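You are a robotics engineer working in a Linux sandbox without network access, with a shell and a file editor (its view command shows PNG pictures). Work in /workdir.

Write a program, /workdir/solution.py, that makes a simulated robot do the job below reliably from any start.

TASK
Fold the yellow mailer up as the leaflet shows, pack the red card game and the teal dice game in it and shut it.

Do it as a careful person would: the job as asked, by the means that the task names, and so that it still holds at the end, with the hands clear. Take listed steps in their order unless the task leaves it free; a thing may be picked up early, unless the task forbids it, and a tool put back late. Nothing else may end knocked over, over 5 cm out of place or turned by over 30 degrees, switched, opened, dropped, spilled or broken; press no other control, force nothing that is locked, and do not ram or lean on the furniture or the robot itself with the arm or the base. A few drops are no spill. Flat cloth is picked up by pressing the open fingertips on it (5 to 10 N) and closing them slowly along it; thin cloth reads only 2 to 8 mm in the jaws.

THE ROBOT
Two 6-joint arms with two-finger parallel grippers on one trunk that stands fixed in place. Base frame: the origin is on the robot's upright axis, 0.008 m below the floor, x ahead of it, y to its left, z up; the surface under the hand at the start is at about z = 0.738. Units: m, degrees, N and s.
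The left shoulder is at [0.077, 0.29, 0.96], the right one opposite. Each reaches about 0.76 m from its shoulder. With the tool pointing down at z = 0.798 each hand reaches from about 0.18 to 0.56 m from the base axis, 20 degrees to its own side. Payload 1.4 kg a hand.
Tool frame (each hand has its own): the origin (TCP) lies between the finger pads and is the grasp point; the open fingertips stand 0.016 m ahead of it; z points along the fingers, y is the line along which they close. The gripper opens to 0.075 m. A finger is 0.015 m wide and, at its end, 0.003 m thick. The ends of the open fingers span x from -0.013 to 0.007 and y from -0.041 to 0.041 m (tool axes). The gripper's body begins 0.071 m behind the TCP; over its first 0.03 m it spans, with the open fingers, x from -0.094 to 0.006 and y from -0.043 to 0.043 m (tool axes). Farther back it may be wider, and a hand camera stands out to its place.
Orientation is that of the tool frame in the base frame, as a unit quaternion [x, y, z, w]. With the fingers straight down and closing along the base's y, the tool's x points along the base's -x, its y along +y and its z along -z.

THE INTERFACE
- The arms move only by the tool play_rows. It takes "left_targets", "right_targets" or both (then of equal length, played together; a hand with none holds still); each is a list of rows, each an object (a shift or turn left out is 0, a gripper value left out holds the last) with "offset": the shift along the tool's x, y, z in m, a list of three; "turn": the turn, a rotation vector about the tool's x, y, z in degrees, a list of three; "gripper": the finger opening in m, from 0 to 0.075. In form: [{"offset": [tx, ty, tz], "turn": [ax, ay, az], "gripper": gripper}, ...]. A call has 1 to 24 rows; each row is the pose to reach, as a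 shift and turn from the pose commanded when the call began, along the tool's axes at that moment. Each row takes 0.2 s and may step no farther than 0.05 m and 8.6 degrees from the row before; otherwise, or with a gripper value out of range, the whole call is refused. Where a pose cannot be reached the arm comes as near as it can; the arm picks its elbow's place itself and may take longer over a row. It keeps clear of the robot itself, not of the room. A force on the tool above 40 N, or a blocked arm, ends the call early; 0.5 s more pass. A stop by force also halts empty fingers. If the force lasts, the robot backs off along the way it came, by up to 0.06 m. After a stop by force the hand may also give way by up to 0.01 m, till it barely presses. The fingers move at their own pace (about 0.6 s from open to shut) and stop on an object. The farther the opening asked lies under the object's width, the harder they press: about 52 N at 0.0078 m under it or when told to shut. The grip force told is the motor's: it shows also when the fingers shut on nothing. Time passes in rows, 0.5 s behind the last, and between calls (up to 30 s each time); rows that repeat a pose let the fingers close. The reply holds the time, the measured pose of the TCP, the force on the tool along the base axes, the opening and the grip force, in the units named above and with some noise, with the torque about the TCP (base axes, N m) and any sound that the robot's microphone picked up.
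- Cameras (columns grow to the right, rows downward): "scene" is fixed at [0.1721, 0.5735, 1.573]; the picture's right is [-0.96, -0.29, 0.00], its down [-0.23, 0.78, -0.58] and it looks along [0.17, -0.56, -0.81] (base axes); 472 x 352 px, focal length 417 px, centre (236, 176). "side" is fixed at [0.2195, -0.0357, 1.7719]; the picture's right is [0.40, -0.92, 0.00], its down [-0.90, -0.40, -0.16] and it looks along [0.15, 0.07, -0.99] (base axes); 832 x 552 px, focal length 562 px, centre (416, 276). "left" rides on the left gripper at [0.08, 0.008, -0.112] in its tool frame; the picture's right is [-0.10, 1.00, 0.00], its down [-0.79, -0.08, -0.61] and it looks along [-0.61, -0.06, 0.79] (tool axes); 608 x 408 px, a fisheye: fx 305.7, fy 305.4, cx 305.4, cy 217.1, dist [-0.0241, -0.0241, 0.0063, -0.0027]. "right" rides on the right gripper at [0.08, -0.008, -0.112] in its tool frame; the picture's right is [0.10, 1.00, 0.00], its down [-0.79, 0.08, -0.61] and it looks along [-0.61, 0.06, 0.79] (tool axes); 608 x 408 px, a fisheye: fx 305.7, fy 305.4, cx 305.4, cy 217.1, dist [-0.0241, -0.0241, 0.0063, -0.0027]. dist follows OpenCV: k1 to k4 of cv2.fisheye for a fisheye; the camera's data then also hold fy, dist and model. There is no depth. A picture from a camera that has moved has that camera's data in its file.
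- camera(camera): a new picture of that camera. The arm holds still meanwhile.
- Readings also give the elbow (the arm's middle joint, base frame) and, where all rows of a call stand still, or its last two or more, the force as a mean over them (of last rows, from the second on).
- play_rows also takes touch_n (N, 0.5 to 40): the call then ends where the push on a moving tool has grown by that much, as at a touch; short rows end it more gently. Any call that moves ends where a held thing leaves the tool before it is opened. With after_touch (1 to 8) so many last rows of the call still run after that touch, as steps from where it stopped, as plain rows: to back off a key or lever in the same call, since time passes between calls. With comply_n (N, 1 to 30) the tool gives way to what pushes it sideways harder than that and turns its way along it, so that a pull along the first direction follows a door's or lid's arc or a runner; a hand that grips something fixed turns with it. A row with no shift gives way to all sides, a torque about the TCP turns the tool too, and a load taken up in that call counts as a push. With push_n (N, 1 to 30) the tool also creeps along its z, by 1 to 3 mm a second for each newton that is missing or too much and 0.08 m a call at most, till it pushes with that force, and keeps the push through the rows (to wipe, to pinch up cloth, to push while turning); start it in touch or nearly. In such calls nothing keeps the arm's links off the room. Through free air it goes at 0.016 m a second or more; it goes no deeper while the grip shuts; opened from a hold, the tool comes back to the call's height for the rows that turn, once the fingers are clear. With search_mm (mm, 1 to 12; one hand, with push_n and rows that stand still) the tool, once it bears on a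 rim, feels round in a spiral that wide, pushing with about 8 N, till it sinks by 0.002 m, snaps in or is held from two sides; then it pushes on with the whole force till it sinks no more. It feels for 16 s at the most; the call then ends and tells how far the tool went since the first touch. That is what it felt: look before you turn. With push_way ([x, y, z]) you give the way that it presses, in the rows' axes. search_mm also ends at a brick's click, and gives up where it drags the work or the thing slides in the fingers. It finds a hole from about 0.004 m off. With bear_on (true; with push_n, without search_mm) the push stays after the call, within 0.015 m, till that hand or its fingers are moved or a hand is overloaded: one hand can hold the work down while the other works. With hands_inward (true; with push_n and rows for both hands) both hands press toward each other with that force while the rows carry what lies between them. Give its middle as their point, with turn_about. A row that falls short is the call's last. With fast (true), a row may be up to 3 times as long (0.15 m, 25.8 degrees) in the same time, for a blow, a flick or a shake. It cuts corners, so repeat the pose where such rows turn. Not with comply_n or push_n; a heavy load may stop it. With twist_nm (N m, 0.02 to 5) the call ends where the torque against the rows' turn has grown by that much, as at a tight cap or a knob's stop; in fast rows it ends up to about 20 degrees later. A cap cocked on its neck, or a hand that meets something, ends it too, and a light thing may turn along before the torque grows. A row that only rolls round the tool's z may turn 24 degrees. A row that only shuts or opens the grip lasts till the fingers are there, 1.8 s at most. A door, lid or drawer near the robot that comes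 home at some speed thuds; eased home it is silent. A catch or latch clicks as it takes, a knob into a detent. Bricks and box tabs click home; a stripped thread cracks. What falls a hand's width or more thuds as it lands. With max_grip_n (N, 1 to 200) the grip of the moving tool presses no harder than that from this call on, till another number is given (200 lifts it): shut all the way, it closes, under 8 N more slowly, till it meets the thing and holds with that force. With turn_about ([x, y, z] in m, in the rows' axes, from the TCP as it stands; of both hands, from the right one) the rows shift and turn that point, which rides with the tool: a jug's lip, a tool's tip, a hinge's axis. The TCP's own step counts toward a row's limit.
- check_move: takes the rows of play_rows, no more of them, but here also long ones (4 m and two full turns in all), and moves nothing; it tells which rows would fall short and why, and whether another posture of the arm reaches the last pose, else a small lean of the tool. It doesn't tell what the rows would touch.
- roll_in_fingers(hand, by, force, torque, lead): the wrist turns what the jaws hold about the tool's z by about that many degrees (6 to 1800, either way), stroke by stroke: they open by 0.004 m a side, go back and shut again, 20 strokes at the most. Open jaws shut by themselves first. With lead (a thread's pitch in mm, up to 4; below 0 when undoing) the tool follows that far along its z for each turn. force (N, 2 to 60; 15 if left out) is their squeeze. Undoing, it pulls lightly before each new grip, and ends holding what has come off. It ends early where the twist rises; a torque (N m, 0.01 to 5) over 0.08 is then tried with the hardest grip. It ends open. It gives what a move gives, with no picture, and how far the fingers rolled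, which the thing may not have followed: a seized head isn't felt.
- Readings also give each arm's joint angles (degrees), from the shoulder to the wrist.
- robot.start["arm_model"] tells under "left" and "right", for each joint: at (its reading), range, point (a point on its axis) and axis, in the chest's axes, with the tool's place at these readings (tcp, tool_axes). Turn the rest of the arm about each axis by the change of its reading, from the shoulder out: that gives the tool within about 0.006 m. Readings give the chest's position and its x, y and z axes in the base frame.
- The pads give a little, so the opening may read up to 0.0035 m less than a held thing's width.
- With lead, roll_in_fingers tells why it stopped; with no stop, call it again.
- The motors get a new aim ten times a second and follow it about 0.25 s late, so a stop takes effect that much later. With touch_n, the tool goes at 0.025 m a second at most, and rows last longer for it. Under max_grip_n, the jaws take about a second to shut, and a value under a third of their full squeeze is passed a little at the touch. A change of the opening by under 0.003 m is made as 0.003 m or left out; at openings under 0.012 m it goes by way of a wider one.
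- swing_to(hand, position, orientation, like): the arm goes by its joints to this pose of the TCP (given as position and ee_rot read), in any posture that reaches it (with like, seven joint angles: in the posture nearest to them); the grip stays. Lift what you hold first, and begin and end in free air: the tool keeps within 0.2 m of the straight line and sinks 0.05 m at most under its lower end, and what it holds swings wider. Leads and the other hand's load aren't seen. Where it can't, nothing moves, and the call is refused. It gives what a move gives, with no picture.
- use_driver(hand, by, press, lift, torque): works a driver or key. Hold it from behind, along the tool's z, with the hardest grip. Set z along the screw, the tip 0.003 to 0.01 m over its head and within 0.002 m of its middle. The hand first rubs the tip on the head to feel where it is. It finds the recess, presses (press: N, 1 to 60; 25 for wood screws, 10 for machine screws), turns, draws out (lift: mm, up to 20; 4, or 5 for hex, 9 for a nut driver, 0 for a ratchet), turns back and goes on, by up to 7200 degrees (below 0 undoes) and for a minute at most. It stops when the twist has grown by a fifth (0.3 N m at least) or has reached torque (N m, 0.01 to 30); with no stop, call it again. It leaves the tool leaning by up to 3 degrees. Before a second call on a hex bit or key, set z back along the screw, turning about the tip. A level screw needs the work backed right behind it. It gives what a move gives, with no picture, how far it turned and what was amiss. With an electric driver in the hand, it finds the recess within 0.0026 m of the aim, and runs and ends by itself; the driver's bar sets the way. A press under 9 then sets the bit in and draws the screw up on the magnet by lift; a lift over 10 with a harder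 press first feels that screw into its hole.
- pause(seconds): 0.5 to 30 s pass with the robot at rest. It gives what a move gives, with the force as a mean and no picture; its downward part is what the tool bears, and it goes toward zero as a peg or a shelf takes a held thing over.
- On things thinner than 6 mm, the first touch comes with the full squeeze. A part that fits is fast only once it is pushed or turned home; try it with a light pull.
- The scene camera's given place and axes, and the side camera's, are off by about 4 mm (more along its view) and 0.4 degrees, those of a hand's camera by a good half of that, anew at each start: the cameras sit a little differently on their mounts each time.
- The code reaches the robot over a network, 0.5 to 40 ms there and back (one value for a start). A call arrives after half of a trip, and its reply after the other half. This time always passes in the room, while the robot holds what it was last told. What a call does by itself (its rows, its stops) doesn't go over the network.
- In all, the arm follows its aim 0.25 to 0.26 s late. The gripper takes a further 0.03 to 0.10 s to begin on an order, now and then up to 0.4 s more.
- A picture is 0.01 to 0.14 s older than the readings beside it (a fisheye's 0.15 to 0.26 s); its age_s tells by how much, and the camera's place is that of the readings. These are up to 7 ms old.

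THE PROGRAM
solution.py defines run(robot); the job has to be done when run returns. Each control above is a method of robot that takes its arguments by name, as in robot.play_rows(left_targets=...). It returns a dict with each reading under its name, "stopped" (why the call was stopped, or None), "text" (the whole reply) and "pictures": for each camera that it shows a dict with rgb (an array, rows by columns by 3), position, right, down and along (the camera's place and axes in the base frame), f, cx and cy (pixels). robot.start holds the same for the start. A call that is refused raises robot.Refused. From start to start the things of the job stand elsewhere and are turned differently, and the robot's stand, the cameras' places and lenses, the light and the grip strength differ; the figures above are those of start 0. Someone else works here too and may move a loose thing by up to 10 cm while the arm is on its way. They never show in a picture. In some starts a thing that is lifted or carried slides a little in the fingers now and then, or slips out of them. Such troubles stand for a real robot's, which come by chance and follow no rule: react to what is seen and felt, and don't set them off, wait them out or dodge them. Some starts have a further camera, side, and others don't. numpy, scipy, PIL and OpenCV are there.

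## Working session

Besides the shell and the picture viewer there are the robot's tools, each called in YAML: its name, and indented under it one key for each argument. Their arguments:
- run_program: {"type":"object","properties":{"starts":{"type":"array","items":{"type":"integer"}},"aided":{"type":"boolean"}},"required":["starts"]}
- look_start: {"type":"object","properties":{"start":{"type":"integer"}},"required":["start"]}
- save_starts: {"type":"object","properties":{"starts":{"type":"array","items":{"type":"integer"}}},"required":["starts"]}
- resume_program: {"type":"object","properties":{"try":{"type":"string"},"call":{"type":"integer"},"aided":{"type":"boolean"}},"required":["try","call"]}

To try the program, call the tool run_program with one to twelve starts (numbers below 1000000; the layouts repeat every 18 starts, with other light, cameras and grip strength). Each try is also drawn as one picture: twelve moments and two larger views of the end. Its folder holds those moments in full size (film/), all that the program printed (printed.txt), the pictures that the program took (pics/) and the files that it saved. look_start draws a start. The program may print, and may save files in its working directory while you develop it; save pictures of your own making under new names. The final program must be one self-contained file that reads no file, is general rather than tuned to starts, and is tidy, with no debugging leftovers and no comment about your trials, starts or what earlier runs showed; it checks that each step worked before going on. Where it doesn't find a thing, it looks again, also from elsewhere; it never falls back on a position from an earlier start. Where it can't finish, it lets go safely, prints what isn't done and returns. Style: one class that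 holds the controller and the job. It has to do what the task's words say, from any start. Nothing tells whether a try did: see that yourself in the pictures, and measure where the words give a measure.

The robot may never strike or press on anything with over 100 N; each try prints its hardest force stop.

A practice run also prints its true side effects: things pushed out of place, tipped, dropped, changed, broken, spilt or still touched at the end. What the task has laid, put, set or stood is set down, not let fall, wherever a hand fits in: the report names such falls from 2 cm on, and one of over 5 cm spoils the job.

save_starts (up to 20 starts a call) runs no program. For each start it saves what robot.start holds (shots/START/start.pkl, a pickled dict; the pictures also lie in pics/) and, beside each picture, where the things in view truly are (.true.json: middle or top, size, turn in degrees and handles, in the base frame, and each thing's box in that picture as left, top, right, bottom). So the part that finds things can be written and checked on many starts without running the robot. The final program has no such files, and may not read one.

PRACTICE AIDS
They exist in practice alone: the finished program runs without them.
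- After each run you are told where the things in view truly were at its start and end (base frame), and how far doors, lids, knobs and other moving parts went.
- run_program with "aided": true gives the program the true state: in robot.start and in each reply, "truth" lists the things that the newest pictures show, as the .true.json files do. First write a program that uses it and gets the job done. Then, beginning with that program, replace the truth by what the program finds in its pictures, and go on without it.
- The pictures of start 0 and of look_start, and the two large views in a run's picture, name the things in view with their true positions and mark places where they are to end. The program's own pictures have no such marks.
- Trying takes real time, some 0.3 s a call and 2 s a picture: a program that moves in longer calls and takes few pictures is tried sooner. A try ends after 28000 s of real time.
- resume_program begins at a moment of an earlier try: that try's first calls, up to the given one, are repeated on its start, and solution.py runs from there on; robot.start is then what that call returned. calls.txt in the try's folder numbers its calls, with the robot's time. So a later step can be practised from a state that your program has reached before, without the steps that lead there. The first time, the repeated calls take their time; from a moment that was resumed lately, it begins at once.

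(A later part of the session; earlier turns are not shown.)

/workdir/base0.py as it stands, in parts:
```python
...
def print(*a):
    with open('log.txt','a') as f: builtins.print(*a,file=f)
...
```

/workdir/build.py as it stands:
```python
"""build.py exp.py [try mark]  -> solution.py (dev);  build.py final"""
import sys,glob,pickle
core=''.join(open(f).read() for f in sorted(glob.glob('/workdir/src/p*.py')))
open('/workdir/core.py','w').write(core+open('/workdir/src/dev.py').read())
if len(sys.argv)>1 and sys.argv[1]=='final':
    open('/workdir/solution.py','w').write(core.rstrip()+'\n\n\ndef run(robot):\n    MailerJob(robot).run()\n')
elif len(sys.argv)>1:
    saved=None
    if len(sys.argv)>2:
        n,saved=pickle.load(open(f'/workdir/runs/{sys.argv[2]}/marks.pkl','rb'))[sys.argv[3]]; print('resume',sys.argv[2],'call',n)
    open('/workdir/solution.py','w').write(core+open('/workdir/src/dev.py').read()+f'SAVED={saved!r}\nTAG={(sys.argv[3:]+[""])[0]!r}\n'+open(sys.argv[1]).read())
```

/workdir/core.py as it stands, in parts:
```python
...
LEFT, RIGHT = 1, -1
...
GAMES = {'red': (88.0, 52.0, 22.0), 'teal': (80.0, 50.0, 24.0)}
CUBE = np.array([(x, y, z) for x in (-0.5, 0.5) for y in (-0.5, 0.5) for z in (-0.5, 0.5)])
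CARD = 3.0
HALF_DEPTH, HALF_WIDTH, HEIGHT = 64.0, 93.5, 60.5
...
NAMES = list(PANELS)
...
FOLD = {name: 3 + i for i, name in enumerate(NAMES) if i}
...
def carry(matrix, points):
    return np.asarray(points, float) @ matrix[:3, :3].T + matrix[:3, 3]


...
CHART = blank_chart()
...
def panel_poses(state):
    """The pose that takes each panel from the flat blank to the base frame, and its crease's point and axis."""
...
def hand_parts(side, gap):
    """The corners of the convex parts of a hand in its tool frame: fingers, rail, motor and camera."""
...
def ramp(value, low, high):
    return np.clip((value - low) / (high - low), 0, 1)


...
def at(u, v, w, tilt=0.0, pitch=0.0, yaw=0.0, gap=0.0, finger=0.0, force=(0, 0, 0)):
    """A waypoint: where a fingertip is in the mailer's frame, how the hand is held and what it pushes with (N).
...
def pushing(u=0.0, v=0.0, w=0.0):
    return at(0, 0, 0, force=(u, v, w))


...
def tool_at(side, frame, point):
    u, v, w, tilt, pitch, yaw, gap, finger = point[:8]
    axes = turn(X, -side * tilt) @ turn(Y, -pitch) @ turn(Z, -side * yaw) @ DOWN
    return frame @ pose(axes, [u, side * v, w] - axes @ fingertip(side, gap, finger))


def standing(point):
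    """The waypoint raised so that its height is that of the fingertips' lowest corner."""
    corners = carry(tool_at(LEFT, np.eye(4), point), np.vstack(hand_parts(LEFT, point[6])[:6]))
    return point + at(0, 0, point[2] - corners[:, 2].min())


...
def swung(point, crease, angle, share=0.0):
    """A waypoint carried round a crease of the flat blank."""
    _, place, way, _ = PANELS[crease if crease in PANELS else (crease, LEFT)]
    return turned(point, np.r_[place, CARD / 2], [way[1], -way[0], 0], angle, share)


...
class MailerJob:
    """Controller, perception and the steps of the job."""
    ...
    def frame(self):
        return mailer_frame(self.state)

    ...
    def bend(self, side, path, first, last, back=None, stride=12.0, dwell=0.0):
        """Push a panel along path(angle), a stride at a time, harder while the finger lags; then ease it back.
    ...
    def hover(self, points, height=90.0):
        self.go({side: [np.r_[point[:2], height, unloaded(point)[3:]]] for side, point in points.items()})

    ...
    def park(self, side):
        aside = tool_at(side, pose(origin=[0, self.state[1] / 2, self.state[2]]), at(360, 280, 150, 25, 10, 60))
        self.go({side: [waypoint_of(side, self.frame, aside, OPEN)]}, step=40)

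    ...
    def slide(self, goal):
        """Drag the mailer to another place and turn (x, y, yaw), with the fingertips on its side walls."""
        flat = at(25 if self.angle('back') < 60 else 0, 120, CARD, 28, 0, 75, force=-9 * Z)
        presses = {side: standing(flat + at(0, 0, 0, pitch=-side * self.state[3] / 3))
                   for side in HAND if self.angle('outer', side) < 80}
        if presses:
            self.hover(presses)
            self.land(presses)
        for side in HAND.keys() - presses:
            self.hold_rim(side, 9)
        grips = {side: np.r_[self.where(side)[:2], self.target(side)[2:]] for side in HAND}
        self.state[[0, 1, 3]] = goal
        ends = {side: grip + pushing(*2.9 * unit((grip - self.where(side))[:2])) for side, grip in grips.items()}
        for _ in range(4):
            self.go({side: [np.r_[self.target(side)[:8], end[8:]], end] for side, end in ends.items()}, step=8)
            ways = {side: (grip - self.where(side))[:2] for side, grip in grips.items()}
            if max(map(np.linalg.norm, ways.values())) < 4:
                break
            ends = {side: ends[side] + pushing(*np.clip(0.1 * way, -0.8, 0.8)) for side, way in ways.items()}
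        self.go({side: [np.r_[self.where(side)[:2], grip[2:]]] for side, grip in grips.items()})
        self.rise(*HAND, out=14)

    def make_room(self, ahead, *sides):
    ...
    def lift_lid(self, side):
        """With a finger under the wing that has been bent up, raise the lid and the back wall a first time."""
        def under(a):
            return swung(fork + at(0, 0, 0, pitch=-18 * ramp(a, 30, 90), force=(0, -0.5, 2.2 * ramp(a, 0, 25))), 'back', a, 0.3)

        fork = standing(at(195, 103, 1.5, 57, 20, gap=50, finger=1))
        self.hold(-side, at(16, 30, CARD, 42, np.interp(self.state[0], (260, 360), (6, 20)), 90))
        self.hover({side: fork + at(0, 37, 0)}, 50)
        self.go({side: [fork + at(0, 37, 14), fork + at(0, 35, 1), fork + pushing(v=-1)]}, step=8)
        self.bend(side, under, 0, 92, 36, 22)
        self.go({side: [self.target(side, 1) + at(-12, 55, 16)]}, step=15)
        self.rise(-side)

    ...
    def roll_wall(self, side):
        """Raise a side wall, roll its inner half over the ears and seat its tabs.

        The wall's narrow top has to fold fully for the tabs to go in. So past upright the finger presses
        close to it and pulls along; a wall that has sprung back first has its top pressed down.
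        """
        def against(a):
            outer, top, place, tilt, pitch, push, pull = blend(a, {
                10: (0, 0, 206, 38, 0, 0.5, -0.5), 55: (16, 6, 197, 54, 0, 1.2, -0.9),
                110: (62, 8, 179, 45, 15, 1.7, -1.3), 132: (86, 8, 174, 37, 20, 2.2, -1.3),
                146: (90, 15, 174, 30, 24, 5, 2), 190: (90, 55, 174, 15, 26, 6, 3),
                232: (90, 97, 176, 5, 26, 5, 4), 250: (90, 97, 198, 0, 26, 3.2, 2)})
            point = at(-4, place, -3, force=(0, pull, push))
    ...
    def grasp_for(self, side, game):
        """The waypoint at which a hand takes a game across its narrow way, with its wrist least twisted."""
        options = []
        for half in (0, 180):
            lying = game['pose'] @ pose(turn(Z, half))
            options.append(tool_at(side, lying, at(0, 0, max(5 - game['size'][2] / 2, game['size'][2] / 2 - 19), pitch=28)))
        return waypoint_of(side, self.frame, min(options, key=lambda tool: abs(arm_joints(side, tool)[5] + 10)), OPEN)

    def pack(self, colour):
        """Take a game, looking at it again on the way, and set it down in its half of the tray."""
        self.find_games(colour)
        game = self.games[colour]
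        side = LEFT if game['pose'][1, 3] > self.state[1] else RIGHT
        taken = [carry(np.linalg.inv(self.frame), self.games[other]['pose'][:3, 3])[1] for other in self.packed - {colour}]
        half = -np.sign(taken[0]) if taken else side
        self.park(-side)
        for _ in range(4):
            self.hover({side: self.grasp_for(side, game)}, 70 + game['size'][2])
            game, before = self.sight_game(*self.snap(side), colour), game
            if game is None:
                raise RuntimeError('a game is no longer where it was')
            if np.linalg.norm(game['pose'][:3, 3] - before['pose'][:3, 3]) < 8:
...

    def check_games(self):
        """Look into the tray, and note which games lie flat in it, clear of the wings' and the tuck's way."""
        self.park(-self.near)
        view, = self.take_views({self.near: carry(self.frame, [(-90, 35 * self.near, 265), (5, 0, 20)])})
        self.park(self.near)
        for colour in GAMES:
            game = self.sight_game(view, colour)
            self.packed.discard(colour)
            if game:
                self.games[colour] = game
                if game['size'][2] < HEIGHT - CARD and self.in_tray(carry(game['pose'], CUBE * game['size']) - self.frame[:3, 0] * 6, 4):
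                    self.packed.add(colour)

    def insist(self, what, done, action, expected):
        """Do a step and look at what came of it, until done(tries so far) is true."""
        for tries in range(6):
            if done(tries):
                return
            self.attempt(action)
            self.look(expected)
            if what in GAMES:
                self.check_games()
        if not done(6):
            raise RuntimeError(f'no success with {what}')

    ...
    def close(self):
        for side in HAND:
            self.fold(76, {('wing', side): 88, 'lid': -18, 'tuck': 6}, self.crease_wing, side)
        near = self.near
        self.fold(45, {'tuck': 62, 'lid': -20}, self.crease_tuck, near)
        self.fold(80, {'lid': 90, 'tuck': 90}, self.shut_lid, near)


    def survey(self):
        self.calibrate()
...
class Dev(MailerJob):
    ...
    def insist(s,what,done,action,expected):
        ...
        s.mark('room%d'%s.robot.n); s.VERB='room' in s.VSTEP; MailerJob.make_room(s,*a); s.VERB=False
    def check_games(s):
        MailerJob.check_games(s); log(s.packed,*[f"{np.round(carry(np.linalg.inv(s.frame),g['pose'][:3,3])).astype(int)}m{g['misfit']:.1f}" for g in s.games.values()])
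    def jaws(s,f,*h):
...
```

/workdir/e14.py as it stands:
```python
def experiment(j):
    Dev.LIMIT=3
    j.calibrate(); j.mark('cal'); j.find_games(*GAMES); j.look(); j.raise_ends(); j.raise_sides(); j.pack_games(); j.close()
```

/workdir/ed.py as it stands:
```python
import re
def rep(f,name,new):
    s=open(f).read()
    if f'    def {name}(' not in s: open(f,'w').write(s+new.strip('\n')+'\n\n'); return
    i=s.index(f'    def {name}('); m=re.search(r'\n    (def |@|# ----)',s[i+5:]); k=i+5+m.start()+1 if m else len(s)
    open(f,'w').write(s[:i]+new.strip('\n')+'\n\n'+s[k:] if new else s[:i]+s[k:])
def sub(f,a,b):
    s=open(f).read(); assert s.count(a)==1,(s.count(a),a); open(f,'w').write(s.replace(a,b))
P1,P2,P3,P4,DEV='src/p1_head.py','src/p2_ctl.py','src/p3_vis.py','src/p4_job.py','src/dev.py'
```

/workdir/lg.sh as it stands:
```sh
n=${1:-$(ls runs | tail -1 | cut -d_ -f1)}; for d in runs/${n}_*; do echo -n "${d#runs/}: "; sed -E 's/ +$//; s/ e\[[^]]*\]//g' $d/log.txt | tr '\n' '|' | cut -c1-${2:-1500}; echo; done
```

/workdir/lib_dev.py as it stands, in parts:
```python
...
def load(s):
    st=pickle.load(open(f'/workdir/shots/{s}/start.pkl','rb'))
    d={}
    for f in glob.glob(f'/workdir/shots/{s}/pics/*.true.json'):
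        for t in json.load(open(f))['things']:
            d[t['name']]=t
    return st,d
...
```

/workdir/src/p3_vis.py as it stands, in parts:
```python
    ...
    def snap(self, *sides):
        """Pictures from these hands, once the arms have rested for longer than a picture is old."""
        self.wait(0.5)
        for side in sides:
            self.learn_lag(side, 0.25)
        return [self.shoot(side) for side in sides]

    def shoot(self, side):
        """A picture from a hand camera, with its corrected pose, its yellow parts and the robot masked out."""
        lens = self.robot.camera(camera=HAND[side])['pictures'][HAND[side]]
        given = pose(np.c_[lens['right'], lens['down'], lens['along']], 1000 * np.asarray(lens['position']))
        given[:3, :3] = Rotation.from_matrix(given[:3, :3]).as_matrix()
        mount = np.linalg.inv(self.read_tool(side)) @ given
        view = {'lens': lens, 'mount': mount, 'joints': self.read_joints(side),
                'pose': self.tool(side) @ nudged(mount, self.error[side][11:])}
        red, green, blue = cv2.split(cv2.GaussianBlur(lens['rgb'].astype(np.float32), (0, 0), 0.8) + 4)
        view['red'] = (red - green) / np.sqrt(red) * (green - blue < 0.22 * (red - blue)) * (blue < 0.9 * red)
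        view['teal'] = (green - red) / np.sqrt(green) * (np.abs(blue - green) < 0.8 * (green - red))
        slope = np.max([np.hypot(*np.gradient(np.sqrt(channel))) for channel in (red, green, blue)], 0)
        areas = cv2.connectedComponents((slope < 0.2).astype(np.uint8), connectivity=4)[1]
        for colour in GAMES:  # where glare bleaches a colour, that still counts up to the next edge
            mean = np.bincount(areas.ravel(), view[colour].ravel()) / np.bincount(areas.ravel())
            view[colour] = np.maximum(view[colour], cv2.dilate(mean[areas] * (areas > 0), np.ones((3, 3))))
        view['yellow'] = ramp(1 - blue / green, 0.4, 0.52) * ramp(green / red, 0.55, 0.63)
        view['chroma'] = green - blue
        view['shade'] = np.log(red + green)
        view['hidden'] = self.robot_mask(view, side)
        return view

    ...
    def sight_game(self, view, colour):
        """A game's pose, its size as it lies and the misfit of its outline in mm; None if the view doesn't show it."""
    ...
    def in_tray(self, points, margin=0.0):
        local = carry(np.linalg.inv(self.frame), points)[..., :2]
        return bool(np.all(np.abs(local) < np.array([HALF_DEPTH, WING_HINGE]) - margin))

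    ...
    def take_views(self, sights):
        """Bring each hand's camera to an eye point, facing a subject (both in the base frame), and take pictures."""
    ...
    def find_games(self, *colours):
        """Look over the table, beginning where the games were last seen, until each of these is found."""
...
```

```bash
cd /workdir && cat > /tmp/a.py <<'E'
from ed import *
sub(P4,"""        for _ in range(4):
            self.hover({side: self.grasp_for(side, game)}, 70 + game['size'][2])
            game, before = self.sight_game(*self.snap(side), colour), game
            if game is None:
                raise RuntimeError('a game is no longer where it was')
            if np.linalg.norm(game['pose'][:3, 3] - before['pose'][:3, 3]) < 8:
                break
        grasp = self.grasp_for(side, game)
""","""        game = self.approach(side, colour)
        grasp = self.grasp_for(side, game)
""")
sub(P4,"""    def pack(self, colour):
        \"\"\"Take a game, looking at it again on the way, and set it down in its half of the tray.\"\"\"
        self.find_games(colour)
        game = self.games[colour]
        side = LEFT if game['pose'][1, 3] > self.state[1] else RIGHT
""","""    def approach(self, side, colour):
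        \"\"\"Hover over a game until it is seen clearly and has stayed in place; a poor view is tried again at a slant.\"\"\"
        game, slant = self.games[colour], 0
        for _ in range(4):
            self.hover({side: self.grasp_for(side, game) + at(0, 0, 0, slant, -slant)}, 70 + game['size'][2])
            seen = self.sight_game(*self.snap(side), colour)
            if not seen or (seen['misfit'] > 3.5 and not slant):
                slant = 18
            elif np.linalg.norm(seen['pose'][:3, 3] - game['pose'][:3, 3]) < 8:
                return seen
            else:
                game = seen
        raise RuntimeError('a game is no longer where it was')

    def pack(self, colour):
        \"\"\"Take a game and set it down in its half of the tray.\"\"\"
        self.find_games(colour)
        side = LEFT if self.games[colour]['pose'][1, 3] > self.state[1] else RIGHT
""")
rep(P4,'check_games','''
    def check_games(self, newest):
        """Look into the tray, and note which games lie flat in it, clear of the wings' and the tuck's way."""
        wanted, self.packed = self.packed | {newest}, set()
        for side, ahead in ((self.near, -90), (-self.near, -60)):
            if self.packed == wanted:
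                break
            self.park(-side)
            view, = self.take_views({side: carry(self.frame, [(ahead, 35 * side, 265), (5, 0, 20)])})
            self.park(side)
            for colour in wanted - self.packed:
                game = self.sight_game(view, colour)
                if game:
                    self.games[colour] = game
                    corners = carry(game['pose'], CUBE * game['size'])
                    if game['size'][2] < HEIGHT - CARD and self.in_tray(corners - 6 * self.frame[:3, 0], 4):
                        self.packed.add(colour)
''')
sub(P4,"self.check_games()","self.check_games(what)")
sub(P4,"""        for colour in GAMES:
            self.insist(colour""","""        for colour in 2 * list(GAMES):  # the second round puts right a game that the other one has shifted
            self.insist(colour""")
sub(DEV,"""    def check_games(s):
        MailerJob.check_games(s);""","""    def check_games(s,c):
        MailerJob.check_games(s,c);""")
sub(P4,"""self.shut_lid, near)


""","""self.shut_lid, near)

""")
sub(P4,"""        close to it and pulls along; a wall that has sprung back first has its top pressed down.""","""        close to it and pulls along. A wall that has sprung back is taken with the fingers astride it.""")
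E
PYTHONPATH=. python /tmp/a.py; python build.py; ./lg.sh 076 700 | grep start5; python tr.py 076_start5 0 0;  python tr.py 076_start5 88 150 1
```

```text
076_start5: fit 1.3 14 [426.5 -62.9 723.4 -3.8] 4|38 at[427 -62 -4]d[1 1 0]|52 at[397 -29 -2]d[12 -9 -1]|70 Rw=9|88 Rw=22|112 back=10 Rw=30|134 back=13 Rw=30|157 back=32 Rw=32|171 at[392 -25 -2]d[7 -5 -1]|189 front=18|223 front=89 Lfe=-1/-21!|257 back=89|275 Li=17|293 Ri=23/17!|332 Lbe=88|361 Lfe=84|STOP 387 l left the|387 heard click, click|398 Lo=90|415 at[394 -3 -4]d[9 -3 -4]|448 Rbe=88|472 Rfe=90|508 heard click, click|516 Ro=90|541 at[396 -2 -4]d[0 1 0]|{'red'} [113 -399 12]m0.9 [8 33 14]m2.0|570 at[397 -4 -4]d[0 -2 0]|{'teal', 'red'} [8 36 14]m2.0 [5 -29 15]m1.3|600 Lw=93 tuck=4/10! at[390 -1 -3]d[-7 3 1]|625 Rw=90|643 tuck=61|STOP 663 r left the|679 lid=88 tuck=111|END t 1093.1 calls 679 lid=91 L
{'cal': 30, 'room38': 38, 'Rw17': 52, "Rw17'": 70, 'back33': 88, "back33'": 112, "back33''": 134, 'room157': 157, 'front17': 171, 'room189': 189, 'front88': 189, 'back86': 223, 'Li18': 257, 'Ri18': 275, 'room293': 293, 'Lbe87': 293, 'Lfe87': 332, 'Lo90': 361, 'room398': 398, 'Rbe87': 415, 'Rfe87': 448, 'Ro90': 472, 'room516': 516, 'red': 516, 'teal': 546, 'Lw88': 575, 'Rw88': 600, 'tuck62': 625, 'lid90': 643}
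Rw17' [397.8 -32.2 723.4  -3. ]
89 l 17 30 89 42 20 90 e -1 1 -1 F 0 0 0 g0 M=394 -32 725 -2 0
90 l 17 29 42 42 20 90 e -1 0 -1 F 0 0 0 g0 Rfe=0
91 l 14 30 11 42 19 90 e -4 1 -4 F 0 0 0 g0
92 l 21 29 15 42 20 90 e 3 0 0 F 0 0 0 g0
93 l 17 28 14 42 20 90 e -1 -1 -1 F 0 0 0 g0
94 l 22 29 9 42 21 90 e 4 0 1 F 0 0 -20 g0
95 r 194 142 50 57 20 0 e -3 0 1 F 0 0 0 g52 Rw=22 tuck=0
96 r 196 100 5 57 20 0 e -2 -4 0 F 0 -1 0 g52 Rw=26
97 r 192 102 21 58 21 2 e -3 -2 -6 F 0 0 1 g52 Rw=33 back=3
98 r 186 101 40 59 22 4 e -4 -4 -4 F -1 0 2 g52 Rw=35 back=9 lid=4
99 r 178 101 61 60 23 6 e -4 -3 0 F -1 0 3 g52 Rw=45 back=16 lid=8
100 r 168 103 79 61 23 9 e -3 -1 -1 F -2 0 2 g52 Rw=48 back=23
101 r 153 104 95 61 22 12 e -2 0 -2 F -2 0 2 g52 Rw=52 back=31
102 r 137 105 107 61 21 14 e -2 1 -3 F -2 -1 2 g52 Rw=55 back=38
103 r 108 97 120 62 17 16 e -12 -8 -1 F -3 0 1 g52 back=10 Rw=29 lid=-2
104 r 77 99 127 62 15 18 e -12 -5 -3 F -2 -1 0 g52
105 r 54 101 130 61 15 23 e -5 -3 -1 F -1 -1 0 g52 Ri=0
106 r 169 105 80 60 23 10 e -1 0 -1 F 0 0 0 g52
107 r 159 159 95 61 23 10 e 1 0 -2 F 0 0 0 g52
108 l 19 27 50 43 20 91 e 1 -2 3 F 0 0 0 g0
109 l -43 167 206 21 17 54 e -1 0 0 F 0 0 0 g74
109 r 62 151 194 21 3 80 e 0 1 -1 F 0 0 0 g74
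113 l 19 32 89 42 20 90 e 1 2 -1 F 0 0 0 g0
114 l 19 30 43 42 20 90 e 0 1 1 F 0 0 0 g0
115 l 18 30 14 42 20 90 e 0 1 -1 F 0 0 0 g0
116 l 19 34 8 41 21 90 e 1 4 0 F 0 0 -20 g0
117 r 198 140 50 57 20 0 e 0 1 0 F 0 0 0 g50
118 r 195 97 6 58 19 1 e -3 -5 1 F 0 -1 0 g50
119 r 195 99 30 59 21 3 e 0 -3 3 F 0 0 1 g50
120 r 185 97 54 60 22 6 e -3 -5 2 F -1 0 1 g50 Rw=33 back=20 lid=0
121 r 173 98 74 61 23 9 e -3 -4 1 F -1 0 1 g50 Rw=36 back=28 lid=3
122 r 160 101 91 61 22 11 e 0 -2 -2 F -1 0 1 g50 Rw=38 back=35 lid=5
123 r 146 103 104 61 21 14 e 1 0 -3 F -1 0 1 g50 Rw=45 back=40
124 r 129 104 114 61 21 16 e 1 1 -3 F -1 0 1 g50 Rw=53 back=45 lid=8
125 r 113 104 122 61 19 18 e 3 1 -3 F -2 0 1 g50 Rw=60 back=49
126 r 80 97 128 62 15 18 e -13 -6 -2 F -2 -1 1 g50 back=13 Rw=30 lid=-2
127 r 50 100 129 61 15 23 e -8 -4 -3 F -1 -1 0 g50
128 r 170 103 80 61 24 10 e 0 1 -2 F 0 0 0 g50
129 r 160 158 95 61 24 10 e 1 0 -2 F 0 0 0 g50
130 l 17 28 45 42 20 90 e -1 -1 -2 F 0 0 0 g0
131 l -42 168 208 21 17 54 e -1 1 0 F 0 0 0 g75
131 r 61 149 196 22 4 81 e -1 0 0 F 0 0 0 g75
135 l 20 31 89 42 20 90 e 2 1 -1 F 0 0 0 g0
136 l 20 29 45 42 20 90 e 2 0 2 F 0 0 0 g0
137 l 17 30 15 42 20 90 e -1 1 1 F 0 0 0 g0
138 l 20 30 8 42 21 91 e 2 1 0 F 0 0 -20 g0
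139 r 198 140 52 57 19 0 e 0 0 2 F 0 0 0 g49
140 r 194 98 7 58 19 0 e -4 -4 1 F 0 -1 0 g49
141 r 195 98 31 59 21 3 e 0 -5 3 F 0 0 1 g49
142 r 185 97 55 60 22 6 e -3 -5 2 F -1 0 1 g49 Rw=32 back=21
143 r 173 98 74 61 23 9 e -2 -4 0 F -1 0 1 g49 Rw=36 back=29 lid=2
144 r 160 100 91 61 22 11 e -1 -3 -3 F -1 0 1 g49 back=37 lid=3
145 r 145 102 104 61 21 14 e 0 0 -3 F -1 0 1 g49 Rw=40 back=44 lid=5
146 r 128 104 115 61 20 16 e 2 1 -3 F -1 0 1 g49 Rw=48 back=49
147 r 110 105 123 61 19 18 e 1 2 -3 F -2 0 1 g49 Rw=51 back=56 lid=7
148 r 90 105 128 61 17 20 e 0 2 -3 F -2 -1 0 g49 Rw=53 back=64
149 r 66 105 129 60 16 22 e -2 2 -4 F -2 0 0 g49 back=74
150 r 58 105 129 60 16 23 e 0 2 -4 F -2 -1 0 g49 Rw=55 back=78
```

```bash
cd /workdir; python - <<'E'
import pickle,glob
for r in sorted(glob.glob('runs/07[3-6]*')):
    T=pickle.load(open(r+'/trace.pkl','rb')); t=[x['truth'] for x in T if x['tag']=='back33']
    if t: print(r[5:],'maxwing',round(max(max(x.get(('wing',1),0),x.get(('wing',-1),0)) for x in t)),'maxback',round(max(x.get('back',0) for x in t)),end=' | ')
E
```

```text
073_start1 maxwing 38 maxback 88 | 073_start10 maxwing 41 maxback 83 | 073_start3 maxwing 38 maxback 87 | 073_start4 maxwing 38 maxback 85 | 074_start1 maxwing 38 maxback 87 | 074_start10 maxwing 42 maxback 83 | 074_start3 maxwing 38 maxback 86 | 074_start4 maxwing 38 maxback 86 | 075_start10 maxwing 41 maxback 84 | 075_start14 maxwing 54 maxback 82 | 075_start2 maxwing 38 maxback 86 | 075_start3 maxwing 37 maxback 86 | 075_start6 maxwing 39 maxback 86 | 075_start9 maxwing 38 maxback 87 | 076_start10 maxwing 41 maxback 83 | 076_start2 maxwing 37 maxback 86 | 076_start5 maxwing 55 maxback 38 | 076_start6 maxwing 38 maxback 86 | 076_start7 maxwing 46 maxback 83 | 076_start8 maxwing 38 maxback 85 | 
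```

```bash
cd /workdir && python - <<'E'
from core import *
fork = standing(at(195, 103, 1.5, 57, 20, gap=50, finger=1))
for dv,dg,share in((0,0,.3),(-10,0,.3),(-10,15,.3),(-10,15,.45)):
  o=[]
  for a in (30,60,75,90):
    p=swung(fork + at(0, dv, 0, pitch=-18 * ramp(a, 30, 90),gap=dg), 'back', a, share); T=tool_at(LEFT,np.eye(4),p)
    st=np.zeros(20); st[FOLD['back']]=a-4; P=np.linalg.inv(panel_poses(st)[0][NAMES.index('lid')])
    res=[]
    for part in (np.vstack(hand_parts(LEFT,p[6])[3:6]),):
        t=np.linspace(0,1,12)[:,None,None,None]; pts=(part[:,None]*t+part[None]*(1-t)).reshape(-1,3); L=carry(P@T,pts)
        surf=3+np.maximum(L[:,1]-82,0)*np.tan(np.radians(30)); m=L[:,1]<125; res.append(round((L[:,2]-surf)[m].min()))
    o.append((a,res))
  print(dv,dg,share,o)
E
cat d.sh
```

```text
0 0 0.3 [(30, [44]), (60, [9]), (75, [-17]), (90, [-47])]
-10 0 0.3 [(30, [49]), (60, [5]), (75, [-22]), (90, [-49])]
-10 15 0.3 [(30, [63]), (60, [16]), (75, [-11]), (90, [-39])]
-10 15 0.45 [(30, [64]), (60, [34]), (75, [14]), (90, [-8])]
python build.py; (python seq2.py $1 $3 > /tmp/a &  python seq2.py $2 $3 > /tmp/b; wait); cat /tmp/a /tmp/b | sed -E 's/(; [LR]be card[LR]w |; [LR]fe cardfront -1|; ([LR]w|tuck) cardlid -1|; slide card[^ ]* -?[0-9]*)(\[[^]]*\])?//g'
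```

```bash
cd /workdir && python - <<'E'
from core import *
fork = standing(at(195, 103, 1.5, 57, 20, gap=50, finger=1))
for dv,dg,share in((0,0,.3),(-10,0,.3),(-10,15,.3),(-10,15,.4)):
  o=[]
  for a in (45,60,75,90):
    p=swung(fork + at(0, dv, 0, pitch=-18 * ramp(a, 30, 90),gap=dg), 'back', a, share); T=tool_at(LEFT,np.eye(4),p)
    st=np.zeros(20); st[FOLD['back']]=a; st[FOLD['wing',1]]=38; PP=panel_poses(st)[0]
    res=[]
    for part in (np.vstack(hand_parts(LEFT,p[6])[3:6]),np.vstack(hand_parts(LEFT,p[6])[:3])):
      t=np.linspace(0,1,22)[:,None,None,None]; pts=(part[:,None]*t+part[None]*(1-t)).reshape(-1,3); z=[]
      for n in('lid','tuck',('wing',1)):
        L=carry(np.linalg.inv(PP[NAMES.index(n)])@T,pts); c=np.clip(L[:,:2]*2+640,0,1279).astype(int); z+=list(L[CHART[c[:,0],c[:,1]]==NAMES.index(n),2])
      res.append(round(min(z,default=99)) if not res else round(max(z,default=-99)))
    o.append((a,res))
  print(dv,dg,share,o)
E
```

```text
0 0 0.3 [(45, [28, -6]), (60, [25, -5]), (75, [21, -5]), (90, [12, -4])]
-10 0 0.3 [(45, [34, 0]), (60, [29, 1]), (75, [19, 1]), (90, [5, 2])]
-10 15 0.3 [(45, [50, 0]), (60, [37, 1]), (75, [21, 1]), (90, [3, 2])]
-10 15 0.4 [(45, [51, 0]), (60, [44, 1]), (75, [31, 1]), (90, [15, 1])]
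```

```bash
cd /workdir && cat > /tmp/a.py <<'E'
from ed import *
sub(P4,"""            return swung(fork + at(0, 0, 0, pitch=-18 * ramp(a, 30, 90), force=(0, -0.5, 2.2 * ramp(a, 0, 25))), 'back', a, 0.3)
""","""            deeper = at(0, -10, 0, gap=12) * ramp(a, 8, 30) + at(0, 0, 0, pitch=-18) * ramp(a, 30, 90)
            return swung(fork + deeper + pushing(0, -0.5, 2.2 * ramp(a, 0, 25)), 'back', a, 0.38)
""")
sub(P4,"self.bend(side, under, 0, 92, 36, 22)","self.bend(side, under, 0, 90, 36, 22)")
sub(P4,"at(-12, 55, 16)","at(-12, 65, 16)")
E
PYTHONPATH=. python /tmp/a.py; time ./d.sh "0 10 12 15" "4 5 13 17"
```

```text
Traceback (most recent call last):
  File "/workdir/seq2.py", line 36, in <module>
    try: j.find_games(*GAMES); j.look(); j.raise_ends(); j.raise_sides(); j.pack_games(); j.close()
                                                                          ~~~~~~~~~~~~^^
  File "/workdir/core.py", line 1427, in pack_games
    self.insist(colour, lambda _: colour in self.packed, lambda: self.pack(colour), {})
    ~~~~~~~~~~~^^^^^^^^^^^^^^^^^^^^^^^^^^^^^^^^^^^^^^^^^^^^^^^^^^^^^^^^^^^^^^^^^^^^^^^^
  File "/workdir/seq2.py", line 14, in insist
    def insist(s,what,*a): s.what=what; sys.stdout.tag=short(what); MailerJob.insist(s,what,*a)
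                                                                    ~~~~~~~~~~~~~~~~^^^^^^^^^^^
  File "/workdir/core.py", line 1378, in insist
    self.check_games(what)
    ~~~~~~~~~~~~~~~~^^^^^^
TypeError: F2.check_games() takes 1 positional argument but 2 were given
Traceback (most recent call last):
  File "/workdir/seq2.py", line 36, in <module>
    try: j.find_games(*GAMES); j.look(); j.raise_ends(); j.raise_sides(); j.pack_games(); j.close()
                                                                          ~~~~~~~~~~~~^^
  File "/workdir/core.py", line 1427, in pack_games
    self.insist(colour, lambda _: colour in self.packed, lambda: self.pack(colour), {})
    ~~~~~~~~~~~^^^^^^^^^^^^^^^^^^^^^^^^^^^^^^^^^^^^^^^^^^^^^^^^^^^^^^^^^^^^^^^^^^^^^^^^
  File "/workdir/seq2.py", line 14, in insist
    def insist(s,what,*a): s.what=what; sys.stdout.tag=short(what); MailerJob.insist(s,what,*a)
                                                                    ~~~~~~~~~~~~~~~~^^^^^^^^^^^
  File "/workdir/core.py", line 1378, in insist
    self.check_games(what)
    ~~~~~~~~~~~~~~~~^^^^^^
TypeError: F2.check_games() takes 1 positional argument but 2 were given

real	0m14.843s
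user	0m27.300s
sys	0m0.208s
```

```bash
cd /workdir && sed -i 's/def check_games(s)/def check_games(s,c=None)/' seq2.py; time ./d.sh "0 10 12 15" "4 5 13 17" | cut -c1-500; python build.py e14.py
```

```text
Traceback (most recent call last):
  File "/workdir/seq2.py", line 36, in <module>
    try: j.find_games(*GAMES); j.look(); j.raise_ends(); j.raise_sides(); j.pack_games(); j.close()
                                                                          ~~~~~~~~~~~~^^
  File "/workdir/core.py", line 1427, in pack_games
    self.insist(colour, lambda _: colour in self.packed, lambda: self.pack(colour), {})
    ~~~~~~~~~~~^^^^^^^^^^^^^^^^^^^^^^^^^^^^^^^^^^^^^^^^^^^^^^^^^^^^^^^^^^^^^^^^^^^^^^^^
  File "/workdir/seq2.py", line 14, in insist
    def insist(s,what,*a): s.what=what; sys.stdout.tag=short(what); MailerJob.insist(s,what,*a)
                                                                    ~~~~~~~~~~~~~~~~^^^^^^^^^^^
  File "/workdir/core.py", line 1378, in insist
    self.check_games(what)
    ~~~~~~~~~~~~~~~~^^^^^^
  File "/workdir/seq2.py", line 13, in check_games
    def check_games(s,c=None): p=s.packed|{s.what}; MailerJob.check_games(s); s.packed=p
                                                    ~~~~~~~~~~~~~~~~~~~~~^^^
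TypeError: MailerJob.check_games() missing 1 required positional argument: 'newest'
Traceback (most recent call last):
  File "/workdir/seq2.py", line 36, in <module>
    try: j.find_games(*GAMES); j.look(); j.raise_ends(); j.raise_sides(); j.pack_games(); j.close()
                                                                          ~~~~~~~~~~~~^^
  File "/workdir/core.py", line 1427, in pack_games
    self.insist(colour, lambda _: colour in self.packed, lambda: self.pack(colour), {})
    ~~~~~~~~~~~^^^^^^^^^^^^^^^^^^^^^^^^^^^^^^^^^^^^^^^^^^^^^^^^^^^^^^^^^^^^^^^^^^^^^^^^
  File "/workdir/seq2.py", line 14, in insist
    def insist(s,what,*a): s.what=what; sys.stdout.tag=short(what); MailerJob.insist(s,what,*a)
                                                                    ~~~~~~~~~~~~~~~~^^^^^^^^^^^
  File "/workdir/core.py", line 1378, in insist
    self.check_games(what)
    ~~~~~~~~~~~~~~~~^^^^^^
  File "/workdir/seq2.py", line 13, in check_games
    def check_games(s,c=None): p=s.packed|{s.what}; MailerJob.check_games(s); s.packed=p
                                                    ~~~~~~~~~~~~~~~~~~~~~^^^
TypeError: MailerJob.check_games() missing 1 required positional argument: 'newest'

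real	0m14.214s
user	0m27.200s
sys	0m0.148s
```

```bash
cd /workdir && sed -i 's/MailerJob.check_games(s);/MailerJob.check_games(s,c);/' seq2.py; ./d.sh "0 10 12 15" "4 5 13 17" 2>&1 | tail -8 | cut -c1-400; python build.py e14.py
```

```text
0 [271.  -2.] back mC ; slide [392.  25.   2.] ; back mX -4; red mX -17; teal mX -17
10 [248. -92.] back mC -6; slide [392. -15.  -1.] ; back mX -3; red mX -16; teal mX -16
12 [ 468. -151.] slide [416. -75.  -6.] ; back mX -18; Lbe mX -31; slide [416.   0.   0.] ; red mX -13; teal mX -13
15 [ 302. -163.] slide [392. -70.  -6.] ; back mX -5; slide [385.   0.   0.] 
4 [307.  66.] slide [392.  65.   5.] ; back mX -5; slide [385.   0.   0.] 
5 [422. -61.] slide [385. -20.  -2.] ; red mX -16; teal mX -16
13 [353. -56.] slide [398. -75.  -6.] ; back mX -5; slide [385. -90.  -8.] ; slide [385.   0.   0.] 
17 [ 345. -143.] slide [392. -95.  -8.] ; back mX -7; Lbe mX -4; slide [385.   0.   0.] ; red mX -16; teal mX -16
```

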